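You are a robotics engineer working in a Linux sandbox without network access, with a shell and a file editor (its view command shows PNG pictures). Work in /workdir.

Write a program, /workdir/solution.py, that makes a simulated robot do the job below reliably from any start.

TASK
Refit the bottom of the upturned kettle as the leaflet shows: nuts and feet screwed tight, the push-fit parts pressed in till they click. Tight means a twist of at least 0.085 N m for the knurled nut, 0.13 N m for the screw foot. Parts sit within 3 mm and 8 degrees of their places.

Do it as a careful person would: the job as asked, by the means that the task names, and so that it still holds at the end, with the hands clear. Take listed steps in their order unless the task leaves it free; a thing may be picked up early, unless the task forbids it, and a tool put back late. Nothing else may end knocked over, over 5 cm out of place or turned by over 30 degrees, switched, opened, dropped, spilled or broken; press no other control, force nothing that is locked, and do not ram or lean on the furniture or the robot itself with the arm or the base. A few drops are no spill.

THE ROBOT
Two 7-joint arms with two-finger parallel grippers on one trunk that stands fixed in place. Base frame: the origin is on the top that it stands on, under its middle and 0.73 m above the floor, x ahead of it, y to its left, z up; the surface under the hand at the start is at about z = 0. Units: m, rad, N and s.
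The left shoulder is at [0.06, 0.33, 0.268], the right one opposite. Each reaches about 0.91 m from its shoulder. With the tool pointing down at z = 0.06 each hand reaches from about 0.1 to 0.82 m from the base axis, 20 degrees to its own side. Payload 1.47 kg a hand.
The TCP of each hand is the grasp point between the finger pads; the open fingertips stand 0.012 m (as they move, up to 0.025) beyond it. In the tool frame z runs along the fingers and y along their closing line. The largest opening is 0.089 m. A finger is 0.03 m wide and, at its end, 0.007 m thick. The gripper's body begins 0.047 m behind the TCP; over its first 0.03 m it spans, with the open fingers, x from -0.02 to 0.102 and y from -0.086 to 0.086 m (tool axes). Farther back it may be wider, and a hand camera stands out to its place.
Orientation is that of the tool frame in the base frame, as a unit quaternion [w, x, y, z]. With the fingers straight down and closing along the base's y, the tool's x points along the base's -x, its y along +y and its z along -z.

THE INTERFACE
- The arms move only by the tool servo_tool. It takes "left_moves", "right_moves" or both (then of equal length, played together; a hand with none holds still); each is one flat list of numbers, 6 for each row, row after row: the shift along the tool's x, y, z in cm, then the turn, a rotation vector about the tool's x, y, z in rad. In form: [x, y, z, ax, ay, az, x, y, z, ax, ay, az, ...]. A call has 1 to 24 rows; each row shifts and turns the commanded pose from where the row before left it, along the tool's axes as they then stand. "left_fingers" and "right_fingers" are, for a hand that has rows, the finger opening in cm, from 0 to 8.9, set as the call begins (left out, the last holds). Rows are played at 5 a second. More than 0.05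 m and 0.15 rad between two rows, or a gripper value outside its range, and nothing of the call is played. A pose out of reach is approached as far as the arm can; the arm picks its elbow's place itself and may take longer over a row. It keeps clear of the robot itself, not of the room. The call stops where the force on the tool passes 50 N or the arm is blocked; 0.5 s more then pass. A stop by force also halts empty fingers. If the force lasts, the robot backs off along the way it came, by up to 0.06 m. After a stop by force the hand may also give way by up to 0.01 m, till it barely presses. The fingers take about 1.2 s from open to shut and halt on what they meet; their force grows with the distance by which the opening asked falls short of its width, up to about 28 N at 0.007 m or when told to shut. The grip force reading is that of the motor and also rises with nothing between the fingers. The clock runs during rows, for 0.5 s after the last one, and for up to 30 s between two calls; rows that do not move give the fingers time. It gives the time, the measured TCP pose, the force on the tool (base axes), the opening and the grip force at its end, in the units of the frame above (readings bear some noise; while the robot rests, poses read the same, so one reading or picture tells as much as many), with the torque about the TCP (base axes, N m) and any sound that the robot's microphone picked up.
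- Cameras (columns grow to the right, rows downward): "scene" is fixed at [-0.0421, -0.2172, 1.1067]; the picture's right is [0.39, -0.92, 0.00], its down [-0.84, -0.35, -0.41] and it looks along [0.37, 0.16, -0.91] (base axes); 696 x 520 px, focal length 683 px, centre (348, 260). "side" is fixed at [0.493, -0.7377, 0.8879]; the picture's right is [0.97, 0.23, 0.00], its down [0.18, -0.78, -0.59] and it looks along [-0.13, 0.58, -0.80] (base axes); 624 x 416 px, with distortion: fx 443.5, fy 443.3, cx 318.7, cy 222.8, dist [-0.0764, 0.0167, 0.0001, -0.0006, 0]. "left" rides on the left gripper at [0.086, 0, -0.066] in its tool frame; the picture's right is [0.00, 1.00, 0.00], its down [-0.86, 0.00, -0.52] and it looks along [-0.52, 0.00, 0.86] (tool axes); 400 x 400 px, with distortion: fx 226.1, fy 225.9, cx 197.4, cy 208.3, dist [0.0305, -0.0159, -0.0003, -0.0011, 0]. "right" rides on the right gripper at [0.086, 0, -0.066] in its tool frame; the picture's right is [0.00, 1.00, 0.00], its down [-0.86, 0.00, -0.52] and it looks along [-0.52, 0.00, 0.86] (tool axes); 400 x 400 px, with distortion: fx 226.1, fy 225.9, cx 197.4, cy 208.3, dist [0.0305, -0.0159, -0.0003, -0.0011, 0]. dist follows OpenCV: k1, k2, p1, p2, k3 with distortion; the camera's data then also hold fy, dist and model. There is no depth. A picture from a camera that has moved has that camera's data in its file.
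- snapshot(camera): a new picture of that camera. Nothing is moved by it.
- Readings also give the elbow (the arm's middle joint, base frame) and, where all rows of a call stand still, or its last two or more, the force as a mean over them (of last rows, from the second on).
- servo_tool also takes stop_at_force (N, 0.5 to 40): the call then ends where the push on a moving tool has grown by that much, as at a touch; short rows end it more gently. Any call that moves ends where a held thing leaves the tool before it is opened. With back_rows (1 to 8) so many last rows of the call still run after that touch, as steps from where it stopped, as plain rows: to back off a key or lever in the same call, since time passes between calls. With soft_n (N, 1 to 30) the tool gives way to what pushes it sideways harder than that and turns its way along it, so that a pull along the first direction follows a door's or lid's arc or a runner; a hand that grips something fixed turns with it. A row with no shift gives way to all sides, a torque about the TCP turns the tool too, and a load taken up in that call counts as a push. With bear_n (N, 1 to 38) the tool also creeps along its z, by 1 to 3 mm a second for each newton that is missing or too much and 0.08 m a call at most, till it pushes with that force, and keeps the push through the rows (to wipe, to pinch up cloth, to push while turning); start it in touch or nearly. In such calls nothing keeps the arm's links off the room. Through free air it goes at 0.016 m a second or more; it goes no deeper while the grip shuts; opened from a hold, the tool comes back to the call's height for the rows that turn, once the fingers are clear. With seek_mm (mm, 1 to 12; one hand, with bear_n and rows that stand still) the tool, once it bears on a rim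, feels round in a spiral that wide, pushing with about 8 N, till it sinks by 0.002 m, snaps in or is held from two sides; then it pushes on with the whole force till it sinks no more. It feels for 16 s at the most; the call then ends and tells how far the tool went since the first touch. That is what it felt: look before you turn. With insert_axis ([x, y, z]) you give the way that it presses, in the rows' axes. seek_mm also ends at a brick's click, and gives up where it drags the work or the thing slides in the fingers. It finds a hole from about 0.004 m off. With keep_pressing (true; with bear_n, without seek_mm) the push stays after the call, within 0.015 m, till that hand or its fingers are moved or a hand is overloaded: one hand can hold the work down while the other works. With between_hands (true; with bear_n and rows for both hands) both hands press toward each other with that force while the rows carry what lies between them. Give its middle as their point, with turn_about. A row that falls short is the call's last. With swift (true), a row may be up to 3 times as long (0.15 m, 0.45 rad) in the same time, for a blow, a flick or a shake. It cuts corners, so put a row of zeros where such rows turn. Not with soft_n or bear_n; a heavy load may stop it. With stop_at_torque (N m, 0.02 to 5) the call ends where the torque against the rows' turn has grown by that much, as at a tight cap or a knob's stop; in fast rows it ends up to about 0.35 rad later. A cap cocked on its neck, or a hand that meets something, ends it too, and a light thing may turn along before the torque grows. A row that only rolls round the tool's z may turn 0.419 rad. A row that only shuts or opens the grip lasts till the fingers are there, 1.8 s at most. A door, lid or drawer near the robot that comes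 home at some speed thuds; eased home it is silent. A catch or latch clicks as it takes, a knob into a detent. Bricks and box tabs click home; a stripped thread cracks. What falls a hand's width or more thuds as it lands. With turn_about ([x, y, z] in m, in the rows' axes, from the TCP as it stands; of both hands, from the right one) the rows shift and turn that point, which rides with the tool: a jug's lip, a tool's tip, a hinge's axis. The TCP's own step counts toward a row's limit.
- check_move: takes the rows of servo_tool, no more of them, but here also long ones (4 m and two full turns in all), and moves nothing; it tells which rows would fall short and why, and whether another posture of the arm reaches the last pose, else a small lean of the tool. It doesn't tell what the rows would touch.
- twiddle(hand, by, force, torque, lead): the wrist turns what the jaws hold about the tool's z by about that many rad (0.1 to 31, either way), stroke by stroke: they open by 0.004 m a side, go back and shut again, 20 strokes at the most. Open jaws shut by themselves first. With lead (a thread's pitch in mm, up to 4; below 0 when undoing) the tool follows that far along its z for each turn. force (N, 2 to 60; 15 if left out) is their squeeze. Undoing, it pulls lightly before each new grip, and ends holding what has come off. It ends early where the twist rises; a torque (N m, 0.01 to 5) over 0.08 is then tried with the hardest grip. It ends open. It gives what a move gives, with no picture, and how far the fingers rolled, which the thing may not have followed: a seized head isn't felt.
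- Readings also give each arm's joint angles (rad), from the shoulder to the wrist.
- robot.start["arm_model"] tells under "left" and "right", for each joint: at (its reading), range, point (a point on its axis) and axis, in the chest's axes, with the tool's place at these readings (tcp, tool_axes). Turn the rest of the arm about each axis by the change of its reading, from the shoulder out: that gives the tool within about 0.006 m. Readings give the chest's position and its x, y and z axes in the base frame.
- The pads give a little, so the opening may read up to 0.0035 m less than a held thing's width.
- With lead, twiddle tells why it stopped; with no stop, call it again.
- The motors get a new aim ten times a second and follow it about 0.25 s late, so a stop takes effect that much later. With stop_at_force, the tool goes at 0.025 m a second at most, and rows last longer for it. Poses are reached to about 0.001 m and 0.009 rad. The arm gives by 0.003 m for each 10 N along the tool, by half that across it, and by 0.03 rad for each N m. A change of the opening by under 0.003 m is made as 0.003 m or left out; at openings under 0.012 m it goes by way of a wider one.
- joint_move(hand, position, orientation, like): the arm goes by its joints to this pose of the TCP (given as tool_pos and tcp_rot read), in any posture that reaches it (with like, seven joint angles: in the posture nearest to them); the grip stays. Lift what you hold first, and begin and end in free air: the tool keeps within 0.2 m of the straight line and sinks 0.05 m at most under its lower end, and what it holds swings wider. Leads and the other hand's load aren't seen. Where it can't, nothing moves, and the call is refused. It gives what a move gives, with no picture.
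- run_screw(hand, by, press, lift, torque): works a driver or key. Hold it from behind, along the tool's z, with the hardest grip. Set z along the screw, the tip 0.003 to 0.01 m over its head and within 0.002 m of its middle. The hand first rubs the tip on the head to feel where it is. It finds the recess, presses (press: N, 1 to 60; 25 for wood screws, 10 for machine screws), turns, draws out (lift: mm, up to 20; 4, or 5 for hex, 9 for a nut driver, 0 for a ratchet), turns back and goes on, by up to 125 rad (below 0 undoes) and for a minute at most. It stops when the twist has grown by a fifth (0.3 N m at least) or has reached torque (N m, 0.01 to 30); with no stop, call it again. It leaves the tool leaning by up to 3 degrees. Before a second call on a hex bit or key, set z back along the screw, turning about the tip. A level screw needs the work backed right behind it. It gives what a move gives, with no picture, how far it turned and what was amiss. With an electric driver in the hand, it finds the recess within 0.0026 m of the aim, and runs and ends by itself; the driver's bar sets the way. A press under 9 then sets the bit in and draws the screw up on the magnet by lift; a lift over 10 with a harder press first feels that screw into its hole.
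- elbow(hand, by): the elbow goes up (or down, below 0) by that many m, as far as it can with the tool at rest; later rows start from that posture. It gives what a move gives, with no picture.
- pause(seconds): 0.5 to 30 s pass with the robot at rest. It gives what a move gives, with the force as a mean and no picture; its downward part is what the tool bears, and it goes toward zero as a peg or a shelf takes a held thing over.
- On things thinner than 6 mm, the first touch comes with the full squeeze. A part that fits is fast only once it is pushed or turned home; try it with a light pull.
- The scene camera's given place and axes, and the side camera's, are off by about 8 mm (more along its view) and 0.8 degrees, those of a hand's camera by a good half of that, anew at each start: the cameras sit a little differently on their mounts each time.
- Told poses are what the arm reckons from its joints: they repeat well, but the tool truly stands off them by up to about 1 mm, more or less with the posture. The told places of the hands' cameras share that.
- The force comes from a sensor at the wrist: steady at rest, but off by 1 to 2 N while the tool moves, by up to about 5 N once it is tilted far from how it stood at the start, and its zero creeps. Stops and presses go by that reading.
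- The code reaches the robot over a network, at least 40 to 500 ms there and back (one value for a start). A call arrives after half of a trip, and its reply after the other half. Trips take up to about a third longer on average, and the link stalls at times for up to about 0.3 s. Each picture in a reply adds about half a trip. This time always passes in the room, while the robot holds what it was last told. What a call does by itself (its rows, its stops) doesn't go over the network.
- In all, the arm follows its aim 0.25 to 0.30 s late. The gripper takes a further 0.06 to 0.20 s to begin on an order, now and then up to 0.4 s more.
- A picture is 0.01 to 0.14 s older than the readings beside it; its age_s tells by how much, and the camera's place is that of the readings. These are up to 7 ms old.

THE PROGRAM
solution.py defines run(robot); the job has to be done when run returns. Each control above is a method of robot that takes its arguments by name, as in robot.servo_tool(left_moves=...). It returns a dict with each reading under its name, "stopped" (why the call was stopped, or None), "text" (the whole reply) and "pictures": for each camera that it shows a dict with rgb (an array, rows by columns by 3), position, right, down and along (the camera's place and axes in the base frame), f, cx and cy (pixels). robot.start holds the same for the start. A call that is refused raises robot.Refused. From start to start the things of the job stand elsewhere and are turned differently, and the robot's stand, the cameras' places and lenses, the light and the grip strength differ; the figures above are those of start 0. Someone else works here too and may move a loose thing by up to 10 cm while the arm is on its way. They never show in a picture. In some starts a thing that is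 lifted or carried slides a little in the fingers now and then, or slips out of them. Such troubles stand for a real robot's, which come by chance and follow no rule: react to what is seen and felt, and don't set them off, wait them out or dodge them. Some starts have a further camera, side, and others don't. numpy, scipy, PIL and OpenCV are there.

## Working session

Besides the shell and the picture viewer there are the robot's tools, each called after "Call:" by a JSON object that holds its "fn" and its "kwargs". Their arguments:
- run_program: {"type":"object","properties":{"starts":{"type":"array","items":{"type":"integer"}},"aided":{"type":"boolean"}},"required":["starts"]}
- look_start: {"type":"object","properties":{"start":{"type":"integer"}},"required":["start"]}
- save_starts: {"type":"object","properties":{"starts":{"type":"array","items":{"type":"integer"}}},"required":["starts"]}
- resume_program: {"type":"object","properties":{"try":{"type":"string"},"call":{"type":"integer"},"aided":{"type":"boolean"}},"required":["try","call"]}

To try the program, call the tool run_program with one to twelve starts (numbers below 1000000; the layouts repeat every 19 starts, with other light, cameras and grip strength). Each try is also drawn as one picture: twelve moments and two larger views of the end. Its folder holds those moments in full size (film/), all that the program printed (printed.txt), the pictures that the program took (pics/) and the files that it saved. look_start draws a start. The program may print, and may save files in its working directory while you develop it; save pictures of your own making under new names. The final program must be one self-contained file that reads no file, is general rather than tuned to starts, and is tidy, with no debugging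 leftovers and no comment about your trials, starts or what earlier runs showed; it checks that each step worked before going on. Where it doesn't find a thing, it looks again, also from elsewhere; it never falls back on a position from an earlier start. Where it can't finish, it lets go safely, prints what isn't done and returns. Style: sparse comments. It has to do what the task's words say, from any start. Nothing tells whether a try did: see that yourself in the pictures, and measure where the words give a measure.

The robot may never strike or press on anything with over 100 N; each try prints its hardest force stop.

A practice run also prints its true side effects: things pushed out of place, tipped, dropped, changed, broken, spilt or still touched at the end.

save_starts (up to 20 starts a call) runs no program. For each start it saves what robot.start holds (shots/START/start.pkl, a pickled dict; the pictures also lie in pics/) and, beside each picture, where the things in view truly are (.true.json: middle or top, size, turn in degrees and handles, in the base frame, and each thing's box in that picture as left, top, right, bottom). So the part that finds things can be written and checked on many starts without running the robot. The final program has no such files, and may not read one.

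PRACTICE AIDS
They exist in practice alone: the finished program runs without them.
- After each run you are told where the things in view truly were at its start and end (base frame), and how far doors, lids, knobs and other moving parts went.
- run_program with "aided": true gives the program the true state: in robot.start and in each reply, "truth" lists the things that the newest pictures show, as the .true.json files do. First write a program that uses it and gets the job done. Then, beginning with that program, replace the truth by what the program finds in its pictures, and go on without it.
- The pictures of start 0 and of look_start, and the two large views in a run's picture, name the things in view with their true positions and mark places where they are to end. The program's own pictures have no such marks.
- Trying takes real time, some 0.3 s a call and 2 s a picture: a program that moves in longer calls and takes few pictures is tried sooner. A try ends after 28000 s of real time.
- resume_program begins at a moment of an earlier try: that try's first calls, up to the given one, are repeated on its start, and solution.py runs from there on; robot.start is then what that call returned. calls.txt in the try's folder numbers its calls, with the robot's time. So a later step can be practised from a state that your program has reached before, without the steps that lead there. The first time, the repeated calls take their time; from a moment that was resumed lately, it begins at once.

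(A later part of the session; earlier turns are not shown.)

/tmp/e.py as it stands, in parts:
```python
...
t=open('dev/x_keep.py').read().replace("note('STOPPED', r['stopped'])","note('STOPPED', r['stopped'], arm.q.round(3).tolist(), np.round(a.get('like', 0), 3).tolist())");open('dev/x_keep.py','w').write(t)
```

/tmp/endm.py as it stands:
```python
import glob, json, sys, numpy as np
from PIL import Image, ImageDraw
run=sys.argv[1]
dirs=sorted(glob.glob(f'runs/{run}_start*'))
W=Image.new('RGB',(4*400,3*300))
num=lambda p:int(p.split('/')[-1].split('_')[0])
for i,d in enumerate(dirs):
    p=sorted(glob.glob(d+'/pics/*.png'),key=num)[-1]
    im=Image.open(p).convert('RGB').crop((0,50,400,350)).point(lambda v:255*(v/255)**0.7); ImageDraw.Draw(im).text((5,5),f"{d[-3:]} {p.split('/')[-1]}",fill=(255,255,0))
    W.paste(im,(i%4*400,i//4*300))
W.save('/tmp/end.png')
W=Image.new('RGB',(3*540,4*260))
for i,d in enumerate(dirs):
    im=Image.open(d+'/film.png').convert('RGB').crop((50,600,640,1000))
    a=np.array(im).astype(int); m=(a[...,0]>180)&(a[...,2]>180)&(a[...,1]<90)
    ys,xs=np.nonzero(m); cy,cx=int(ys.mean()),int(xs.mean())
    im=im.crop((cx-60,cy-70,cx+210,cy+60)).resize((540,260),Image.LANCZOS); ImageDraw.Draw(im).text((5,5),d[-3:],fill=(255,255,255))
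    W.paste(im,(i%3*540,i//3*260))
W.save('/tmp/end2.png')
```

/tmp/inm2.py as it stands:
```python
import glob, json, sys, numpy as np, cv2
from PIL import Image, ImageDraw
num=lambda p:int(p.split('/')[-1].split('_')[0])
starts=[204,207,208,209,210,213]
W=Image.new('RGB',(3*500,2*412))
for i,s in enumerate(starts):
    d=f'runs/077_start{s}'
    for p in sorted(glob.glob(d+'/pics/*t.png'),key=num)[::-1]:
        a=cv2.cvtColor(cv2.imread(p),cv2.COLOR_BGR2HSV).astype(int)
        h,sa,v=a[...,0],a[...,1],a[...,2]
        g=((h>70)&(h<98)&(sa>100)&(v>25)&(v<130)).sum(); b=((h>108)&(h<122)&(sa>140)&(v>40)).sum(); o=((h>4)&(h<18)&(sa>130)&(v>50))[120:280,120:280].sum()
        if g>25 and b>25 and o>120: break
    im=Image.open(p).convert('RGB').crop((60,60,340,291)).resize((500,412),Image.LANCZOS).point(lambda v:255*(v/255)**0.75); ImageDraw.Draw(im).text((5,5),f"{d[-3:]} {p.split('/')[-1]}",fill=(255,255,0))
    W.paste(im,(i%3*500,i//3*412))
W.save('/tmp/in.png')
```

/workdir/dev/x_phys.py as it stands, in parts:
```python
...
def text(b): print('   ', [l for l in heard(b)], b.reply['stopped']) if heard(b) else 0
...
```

```bash
cd /workdir
ls runs/084_start225/film; tail -5 runs/084_start225/calls.txt; grep -n "joint_move\|twiddle" runs/084_start225/calls.txt | sed -n '/:9[0-9][0-9] \|:10[0-6][0-9] /p' | tr '\n' ';' | cut -c1-1800; python3 /tmp/endm.py 084; sed -i 's/^starts=.*/starts=sorted(glob.glob(f"runs\/{sys.argv[1]}_start*"))/; s/d=f.runs\/077_start{s}./d=s/; s/(3\*500,2\*412)/(4*400,3*330)/; s/(500,412)/(400,330)/; s/(i%3\*500,i\/\/3\*412)/(i%4*400,i\/\/4*330)/' /tmp/inm2.py; python3 /tmp/inm2.py 084
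```

```text
00_0s.png
01_64s.png
02_126s.png
03_197s.png
04_310s.png
05_430s.png
06_669s.png
07_872s.png
08_1074s.png
09_1332s.png
10_1566s.png
11_1889s.png
1186 1881.3 s joint_move
1187 1883.9 s joint_move
1188 1885.0 s pause
1189 1885.1 s snapshot
1190 1889.3 s joint_move
904:904 1359.1 s joint_move;905:905 1360.1 s joint_move;914:914 1373.4 s joint_move;915:915 1376.8 s joint_move;925:925 1393.3 s joint_move;926:926 1394.8 s joint_move;927:927 1396.4 s joint_move;928:928 1401.0 s joint_move;932:932 1408.0 s joint_move;942:942 1430.0 s joint_move;943:943 1433.8 s joint_move;954:954 1449.4 s joint_move;955:955 1453.7 s joint_move;965:965 1470.7 s joint_move;966:966 1472.3 s joint_move;967:967 1474.0 s joint_move;968:968 1475.8 s joint_move;977:977 1488.9 s joint_move;989:989 1503.3 s joint_move;990:990 1505.0 s joint_move;1008:1008 1529.7 s joint_move;1009:1009 1532.5 s joint_move;1013:1013 1537.7 s joint_move;1014:1014 1542.0 s joint_move;1026:1026 1556.7 s joint_move;1027:1027 1558.7 s joint_move;1029:1029 1565.7 s joint_move;1032:1032 1573.6 s joint_move;1035:1035 1579.9 s joint_move;1036:1036 1582.2 s joint_move;1039:1039 1585.1 s joint_move;1040:1040 1588.7 s joint_move;1043:1043 1594.9 s joint_move;1046:1046 1601.2 s joint_move;1047:1047 1603.2 s joint_move;1050:1050 1612.5 s joint_move;1053:1053 1619.0 s joint_move;1054:1054 1622.0 s joint_move;1057:1057 1628.6 s joint_move;1060:1060 1634.9 s joint_move;1061:1061 1637.4 s joint_move;1064:1064 1642.1 s joint_move;1065:1065 1645.1 s joint_move;1068:1068 1652.0 s joint_move;
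```

View /workdir/runs/084_start225/film.png

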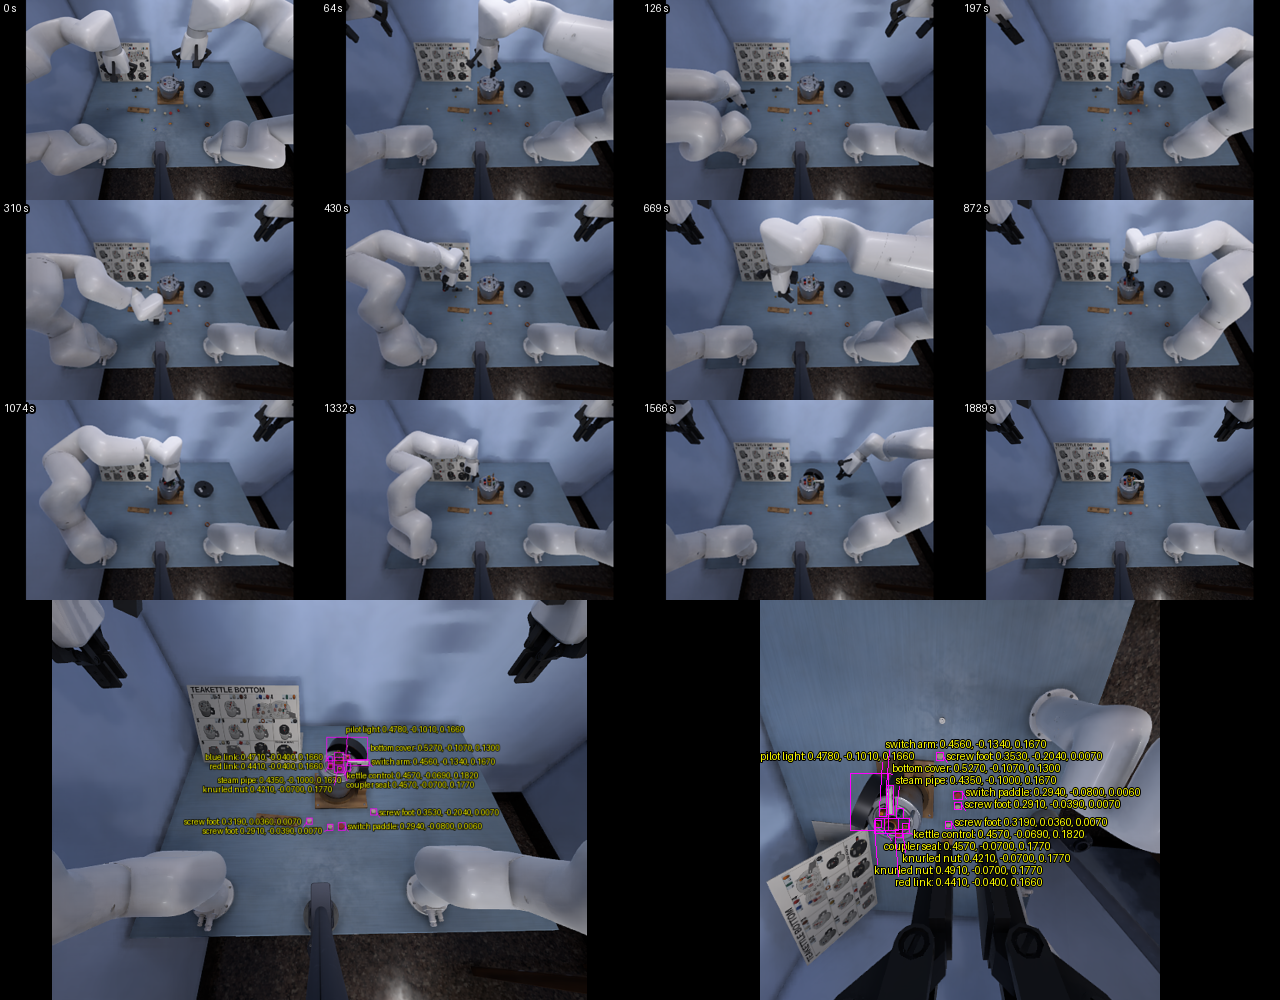

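View /tmp/end.png

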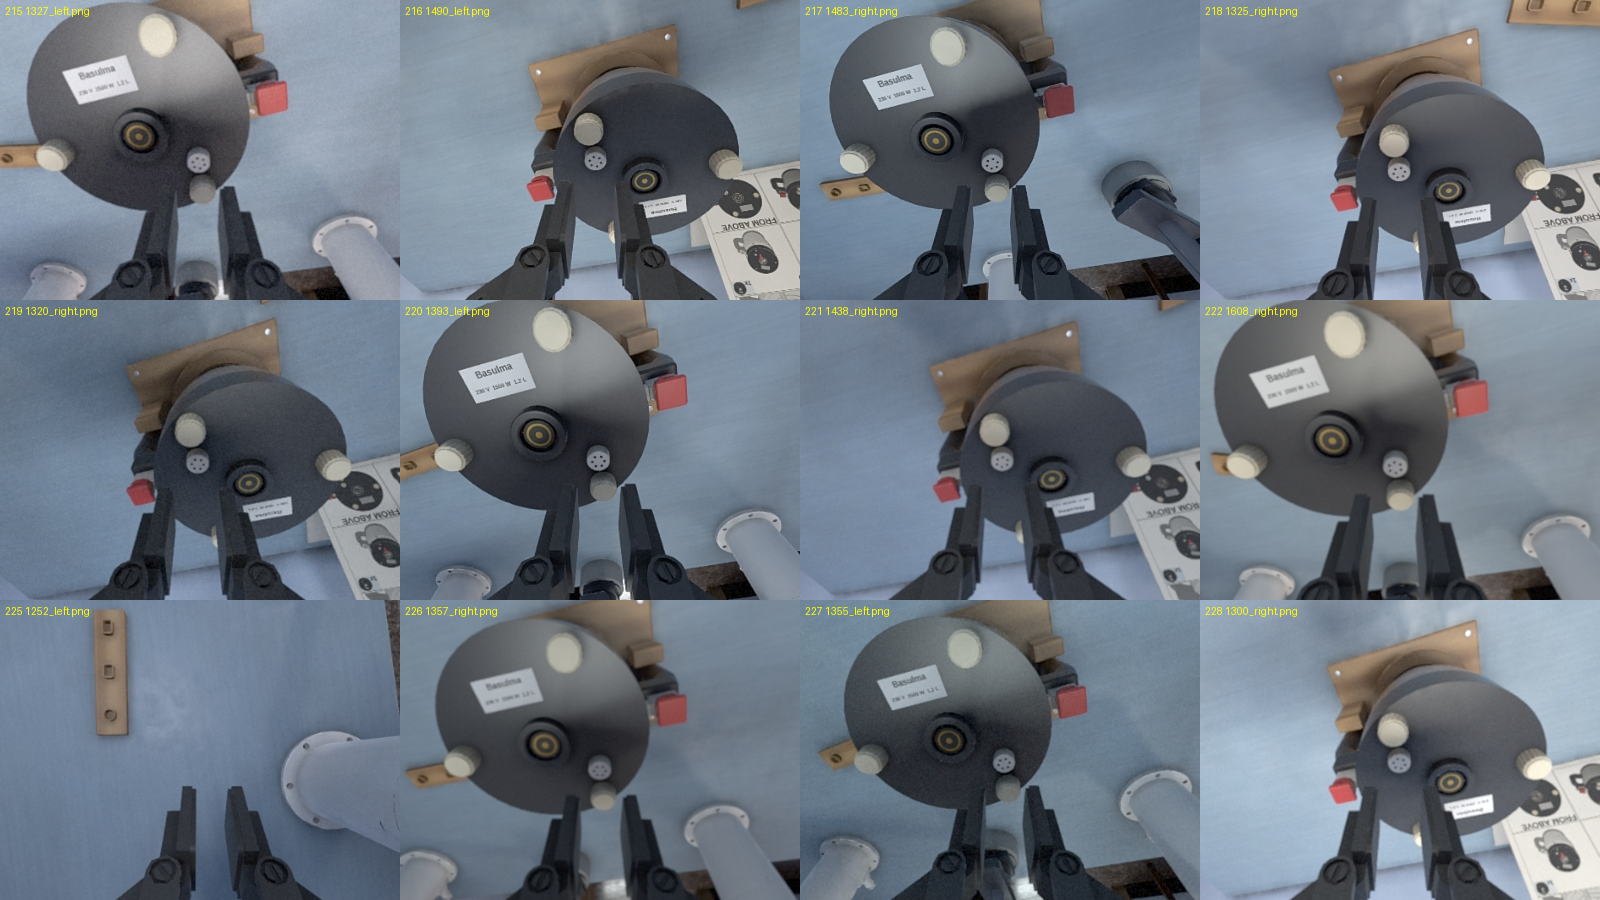

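View /tmp/in.png

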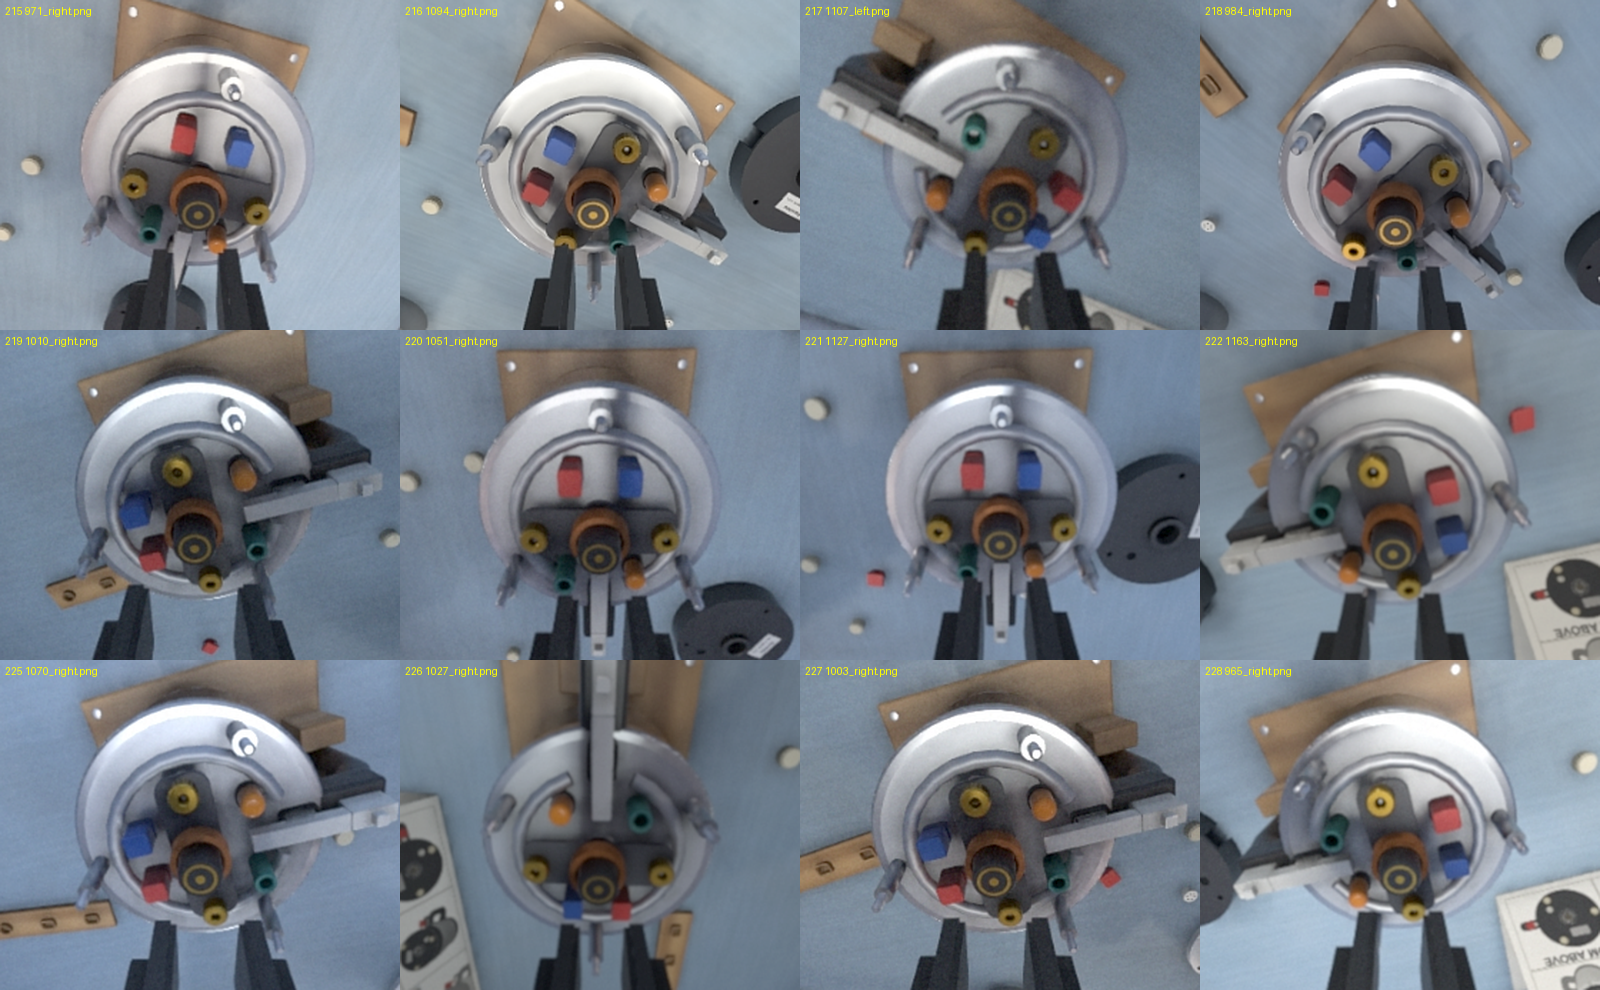

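```bash
cd /workdir; grep -n "cover\|COVER" dev/src/*.py | grep "def \|^dev/src/d_" | cut -c1-220; sed -n '/^def spot_cover/,/^def spot_leaflet/p' dev/src/f_find.py | head -120; sed -n '1,250p' dev/src/j_job.py | sed -n '1,/^class Fitter/p'
```

```text
dev/src/d_parts.py:78:COVER = Kind("bottom cover", None, [disc(146.6, 0, 35), slab(40, 20, 35, 35.1, -12, 38), disc(35.6, 35, 44), disc(24, 20, 45, cut=1),
dev/src/d_parts.py:81:COVER_MARKS = COVER.body[[1, 4, 5, 6, 7]]
dev/src/d_parts.py:82:HOLLOW_COVER = np.vstack([COVER.body[[0, 2, 3]], shape(disc(141, -1, 31.5, cut=1))])
dev/src/d_parts.py:118:    Step(COVER, (0, 0, 0), 37, 14, 0, "lay"),
dev/src/f_find.py:74:def spot_cover(view, clear):
dev/src/f_find.py:116:def spot_fallen_cover(view, guesses):
dev/src/h_scene.py:211:    def scan_cover(self, view, clear):
dev/src/j_job.py:603:    def recover(self):
def spot_cover(view, clear):
    """The cover's pose on the table, and how well it fits."""
    cells = level_cells(at(*view.on_level(view.centre, 0)[0]), 0.34, 0.34, 0.035)
    middle, distinct = spot_circle(view, cells, 0.0733, sample(np.float32(clear), view.project(cells)))
    pose = at(*middle[:2])
    if distinct < 0.22:
        return pose, 0.0
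    sight = np.arctan2(*(middle - view.pose[:3, 3])[1::-1])
    ways = np.c_[at(yaw=sight)[:2, :2].T, np.zeros((2, 4))]
    pose = search([view], COVER.body[:1], pose, grid(ways, (0.048, 0.002), (0.008, 0.002)))
    pose = refine([view], COVER.body[:1], pose, FLAT[:2])[0]
    return refine([view], COVER.body, turn_by_marks(view, pose, COVER_MARKS, 0.035))[:2]


def leaning_guesses(view, clear):
    """For each way that the cover's axis may point, the outlines of dark things vote for where its middle is."""
    slopes = [cv2.Sobel(cv2.GaussianBlur(view.soft.mean(2), (0, 0), 1.5), cv2.CV_32F, 1 - k, k) for k in (0, 1)]
    _, labels, stats, _ = cv2.connectedComponentsWithStats(cv2.Canny(*np.int16(slopes), 25, 60, L2gradient=True) * clear)
    lines = (stats[labels, 4] > 50) & (labels > 0)
    if lines.sum() < 100:
        return []
    pixels, run = np.argwhere(lines)[:, ::-1], np.c_[slopes[1][lines], -slopes[0][lines]]
    rays, eye = view.rays(pixels), view.pose[:3, 3]
    normals = np.cross(rays, view.rays(pixels + run / size(run)[:, None]))
    found = []
    for turn in grid(np.eye(3), (1.6, 0.07), (1.6, 0.07)):
        if size(turn) < 1.61:
            axis = spin(*turn)[:3, 2]
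            radial = np.cross(np.cross(axis, normals), axis)
            touch = 0.0733 * radial / size(radial)[:, None] + 0.0175 * np.sign(normals @ axis)[:, None] * axis
            height = 0.0733 * size(axis[:2]) + 0.0175 * axis[2]
            middles = eye + rays * (height + touch[:, 2:] - eye[2]) / np.minimum(rays[:, 2:], -0.05) - touch
            votes = np.exp(-spatial.distance.cdist(middles[::12], middles, "sqeuclidean") / 0.004 ** 2)
            votes = votes[votes.sum(1).argmax()]
            found.append((votes.sum(), frame(votes @ middles / votes.sum(), turn)))
    guesses = []
    for count, pose in sorted(found, key=lambda option: -option[0])[:60]:
        if count > 40 and all(abs(pose[:3, 2] @ other[:3, 2]) < 0.995 for other in guesses):
            guesses.append(pose)
    return [pose @ side @ at(z=-0.0175) for pose in guesses[:6] for side in (UPRIGHT, FLIPPED)]


def spot_fallen_cover(view, guesses):
    """The pose of a cover that may lean or lie with its open side up, and how well it fits."""
    fits = []
    for guess in guesses:
        body = HOLLOW_COVER[:3 + ((view.pose - guess)[:3, 3] @ guess[:3, 2] < 0)]
        pose, agree, _ = refine([view], body, guess, own_freedom(guess)[:5], reaches=(6, 5, 4, 3, 2, 2, 1.5, 1.5))
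        fits.append((agree * min(1, len(shown_edges(view, body, pose)[0]) / 110), pose, body))
    agree, pose, body = max(fits, key=lambda fit: fit[0], default=(0, None, None))
    if agree < 0.55:
        return None, 0.0
    if abs(pose[2, 2]) > 0.999:
        flat = at(*carry(pose, COVER.middle)[:2]) @ COVER.resting(UPRIGHT if pose[2, 2] > 0 else FLIPPED)
        pose = refine([view], body, flat, FLAT[:2])[0]
    return turn_by_marks(view, pose, *((COVER.body[4:], 0.0315) if len(body) > 3 else (COVER_MARKS, 0.035))), agree


def own_freedom(pose):
    """Shifts along, then turns about, a pose's own axes."""
    return np.kron(np.eye(2), pose[:3, :3].T)


def turn_by_marks(view, pose, marks, level):
    points, along = shown_edges(view, marks * (1, 1, 1, 1, 1, 0, 0, 0) + (0, 0, 0, 0, 0, level, level + 0.1 * MM, 0), pose)
    poses = stepped(pose, grid(own_freedom(pose)[[5, 1, 0]], (np.pi, 0.02), (0.001, 0.001), (0.001, 0.001)))
    return poses[edge_scores(view, poses, points, along).argmax()]


def spot_leaflet(views, masks):


# ---------------------------------------------------------------- handling

class Handler(Planner):
    def gripping(self, arm):
        """Where the opening and the grip's force disagree, both are read again."""
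        width, force = (0.013, 2.5) if arm.held.kind is SEAL else (max(arm.held.width - 0.004, MM), 8)
        for _ in range(6):
            if arm.opening <= width or self.reply[arm.name + "_gripper_force"] > force:
                return arm.opening > width
            self.call("pause", seconds=0.5)
        return False

    def check_hold(self, arm):
        if not self.gripping(arm):
            name, self.last_place = arm.held.kind.name, arm.pose[:3, 3]
            arm.hold(None)
            raise Trouble("the %s slipped out" % name)

    def take(self, step):
        """Ends with the step's part held upright from above."""
        thing, watcher, shifts, looks, hovers = None, None, 0, 0, 0
        for _ in range(24):
            self.stay = 1.5 * max(hovers, 1)
            if thing is None:
                thing, watcher = self.find(step.kind, self.last_place), None
            self.last_place, thing.shifts = thing.middle, shifts
            unsure = thing.doubtful or not (thing.upright or thing.evidence or thing.expected)
            plan = None if unsure else self.plan_grasp(thing, step)
            looks = looks + 1 if plan is None and not unsure else looks
            if looks > 2:
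                self.dismiss(thing)
                raise Trouble("no way to take the %s" % thing.kind.name)
            if plan is None:
                watcher = self.look_round(thing)
                thing = self.examine(watcher, thing)
                continue
            arm, grasp, self.plan = plan.arm, plan.tag, plan
            note("plan", step.kind.name, arm.name, "cost", round(plan.cost, 2), round(grasp.cost, 2), "lean", round(np.arccos(min(1, -plan.goal[2, 2])) / DEG), "final" if grasp.lay is None else grasp.lay[2, :3].round(1), (thing.middle / MM).round(1), thing.pose[2, :3].round(2))  # DEV
            if step.kind is COVER and grasp.lay is None and not self.measured_from(grasp.onward):
                self.measure_kettle(grasp.onward)
                watcher = None
            if abs(arm.opening - plan.opening) > 0.002:
                self.fingers(arm, plan.opening)
            if watcher is not arm or not self.stands_at(arm, plan.hover):
                self.go(arm, plan.hover, plan.posture)
                thing, watcher, hovers = self.examine(arm, thing), arm, hovers + 1
                continue
            self.stay, hovers = 1.5, 0
            self.close_on(plan, thing)
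            self.slide(arm, plan.hover)
            self.check_hold(arm)
            if grasp.lay is None:
                return arm
            if thing.open_above:
                arm = self.hand_over(arm, step)
            shifts += size(grasp.lay[2, :3] - thing.pose[2, :3]) < 0.1 and not thing.propped
            thing, watcher = self.put(arm, step, grasp.lay), None
        raise Trouble("the %s does not come right" % step.kind.name)

    def measured_from(self, plan):
        return self.gauge is not None and self.gauge[0] is plan.arm and size(turn_of(inv(self.gauge[1]) @ plan.goal)) < 0.6

    def measure_kettle(self, plan):
        """The cover hides the kettle, so the camera measures it beforehand from where the hand will come."""
        self.go(plan.arm, plan.hover, plan.posture)
        self.track_kettle(self.look(plan.arm))
        self.gauge = plan.arm, plan.goal

    def close_on(self, plan, thing):
        arm, grasp = plan.arm, plan.tag
        self.slide(arm, moved(plan.goal, plan.way * 0.025))
        if self.slide(arm, plan.goal, step=0.005, stop_at_force=5)["stopped"] and apart(arm.pose, plan.goal) > 0.002:
            self.loose.remove(thing)
            raise Trouble("the fingers met something on the way to the %s" % thing.kind.name)
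        self.settle(arm, plan.goal)
        self.fingers(arm, 0.02 if thing.kind is SEAL else 0)
        held = Thing(thing.kind, inv(arm.pose) @ thing.pose, 1)
        held.pose[1, 3], held.width = inv(grasp.pose)[1, 3], grasp.width
        note("pick", "width", round(arm.opening / MM, 1), "of", round(grasp.width / MM, 1), "off", ((inv(plan.goal) @ arm.pose)[:3, 3] / MM).round(2))  # DEV
        self.loose.remove(thing)
        arm.hold(held)
        under, over = (0.004, 0.004) if grasp.lay is not None else (0.0025, 0.0025) if thing.kind in LINK_KINDS else (0.002, 0.001)
        if not self.gripping(arm) or thing.kind is not SEAL and not -under < arm.opening - grasp.width < over:
            arm.hold(None)
            self.fingers(arm, plan.opening)
            self.slide(arm, plan.hover)
            self.scan(self.look(arm))
            raise Trouble("the fingers did not close on the %s" % thing.kind.name)
        if thing.kind in LINK_KINDS and grasp.lay is None and (arm.opening > 0.013) != (grasp.width > 0.013):
            held.pose, held.width = held.pose @ at(yaw=np.pi / 2), 0.026 - grasp.width
        if grasp.lay is None:
            steps = grid(np.c_[arm.pose[:3, :2].T, np.zeros((2, 3))], (0.002, 0.00025), (0.0015, 0.00025))
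            held.shown = inv(arm.pose) @ search([self.look(arm)], held.kind.body, arm.pose @ held.pose, steps)
        else:  # DEV
            self.look(arm)  # DEV

    def hand_over(self, giver, step):
        """Turns the upturned cover towards the other hand, which takes it by its boss."""
        taker, grasp, back, opening = self.other(giver), next(fitting_grasps(step)), at(z=-0.07), 0.052
        choices = self.random.uniform((0.25, -0.2, 0.3, -0.5, 0, 0), (0.5, 0.2, 0.45, 0.5, 2 * np.pi, 2 * np.pi), (200, 6))
        places = np.array([at(*choice[:4]) @ spin(x=giver.side * np.pi / 2) @ at(yaw=choice[4]) for choice in choices])
        gives, takes = places @ inv(giver.held.pose), places @ np.array([at(yaw=yaw) for yaw in choices[:, 5]]) @ grasp.pose
        giving, costs = self.postures(giver, gives, follow=[gives @ back])
        taking, more = self.postures(taker, takes @ back, opening, [takes])
        room = np.minimum(*[self.hand_gap(arm, poses @ back, opening) for arm, poses in ((giver, gives), (taker, takes))])
        costs += more - 100 * np.minimum(room, self.hand_gap(giver, gives, opening))
        best = costs.argmin()
        if not np.isfinite(costs[best]):
            raise Trouble("no room to turn the cover over")
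        note("hand over", choices[best].round(2), round(costs[best], 2), giving[best].round(2), taking[best].round(2))  # DEV
        self.fingers(taker, opening)
        self.go(giver, gives[best], giving[best])
        self.check_hold(giver)
        self.travel(taker, takes[best] @ back, taking[best])
        views, body = [self.look(taker)], HOLLOW_COVER[:3]
        free = np.vstack([np.eye(6)[:3], np.c_[np.zeros((2, 3)), places[best, :3, :2].T]])
        pose, agree, _ = refine(views, body, search(views, body, places[best], grid(free, *[(0.008, 0.002)] * 3), every=2), free)
        note("shown", ((inv(places[best]) @ pose)[:3, 3] / MM).round(1), (turn_of(inv(places[best]) @ pose) / DEG).round(1), round(agree, 2))  # DEV
        cover = Thing(COVER, pose if agree > 0.45 else places[best], 1)
        goal = cover.pose @ inv(places[best]) @ takes[best]
        self.loose.append(cover)
        self.close_on(Plan(0, taker, goal, goal @ back, None, opening, grasp), cover)
        self.fingers(giver, 0.016)
        giver.hold(None)
        for arm in giver, taker:
            self.slide(arm, arm.pose @ back)
        self.check_hold(taker)
        return taker

    def put(self, arm, step, lay):
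        """Sets the held part down on a bare place, turned as given."""
        for _ in range(4):
            plan = self.plan = self.plan_put(arm, step, lay)
            self.go(arm, plan.hover, plan.posture)
            self.check_hold(arm)
            self.scan(self.look(arm))
            placed = plan.tag
            if self.fine_gap(plan.goal[None], plan.opening)[0] > 0 and clearance([thing.solid for thing in self.loose], placed.filling()[None], 0.0)[0] > 0.005:
                break
        note("put", (placed.middle / MM).round(1), "drop", round((plan.goal @ arm.held.pose - placed.pose)[2, 3] / MM, 1), "lean", round(np.arccos(min(1, -plan.goal[2, 2])) / DEG), round(plan.cost, 2))  # DEV
        self.slide(arm, moved(plan.goal, UP * 0.012))
        self.settle(arm, moved(plan.goal, UP * 0.008))
        self.slide(arm, moved(plan.goal, -UP * 0.004), step=0.002, stop_at_force=2.5)
        self.fingers(arm, plan.opening)
        arm.hold(None)
        self.slide(arm, plan.hover)
        placed.expected = True
        self.loose.append(placed)
        return placed


# ---------------------------------------------------------------- fitting

class Fitter(Handler):
```

```bash
cd /workdir && cat > /tmp/seq2.py <<'E'
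import glob,sys,json
from PIL import Image, ImageDraw
num=lambda p:int(p.split('/')[-1].split('_')[0])
P=[p for p in sorted(glob.glob('runs/084_start225/pics/*t.png'),key=num) if num(p)>=1071][:20]
W=Image.new('RGB',(5*300,4*300))
for i,p in enumerate(P):
    im=Image.open(p).convert('RGB').resize((300,300),Image.LANCZOS).point(lambda v:255*(v/255)**0.75); ImageDraw.Draw(im).text((5,5),p.split('/')[-1],fill=(255,255,0)); W.paste(im,(i%5*300,i//5*300))
W.save('/tmp/seq.png')
E
python3 /tmp/seq2.py; sed -n '1014,1036p' runs/084_start225/calls.txt | tr '\n' ';'
```

```text
1014 1542.0 s joint_move;1015 1543.1 s pause;1016 1543.2 s snapshot;1017 1545.4 s servo_tool;1018 1547.3 s servo_tool;1019 1548.4 s servo_tool;1020 1549.5 s servo_tool;1021 1550.5 s servo_tool;1022 1551.8 s servo_tool;1023 1553.0 s pause;1024 1553.1 s snapshot;1025 1554.5 s servo_tool;1026 1556.7 s joint_move;1027 1558.7 s joint_move;1028 1560.0 s servo_tool;1029 1565.7 s joint_move;1030 1566.9 s pause;1031 1567.0 s snapshot;1032 1573.6 s joint_move;1033 1574.7 s pause;1034 1574.9 s snapshot;1035 1579.9 s joint_move;1036 1582.2 s joint_move;
```

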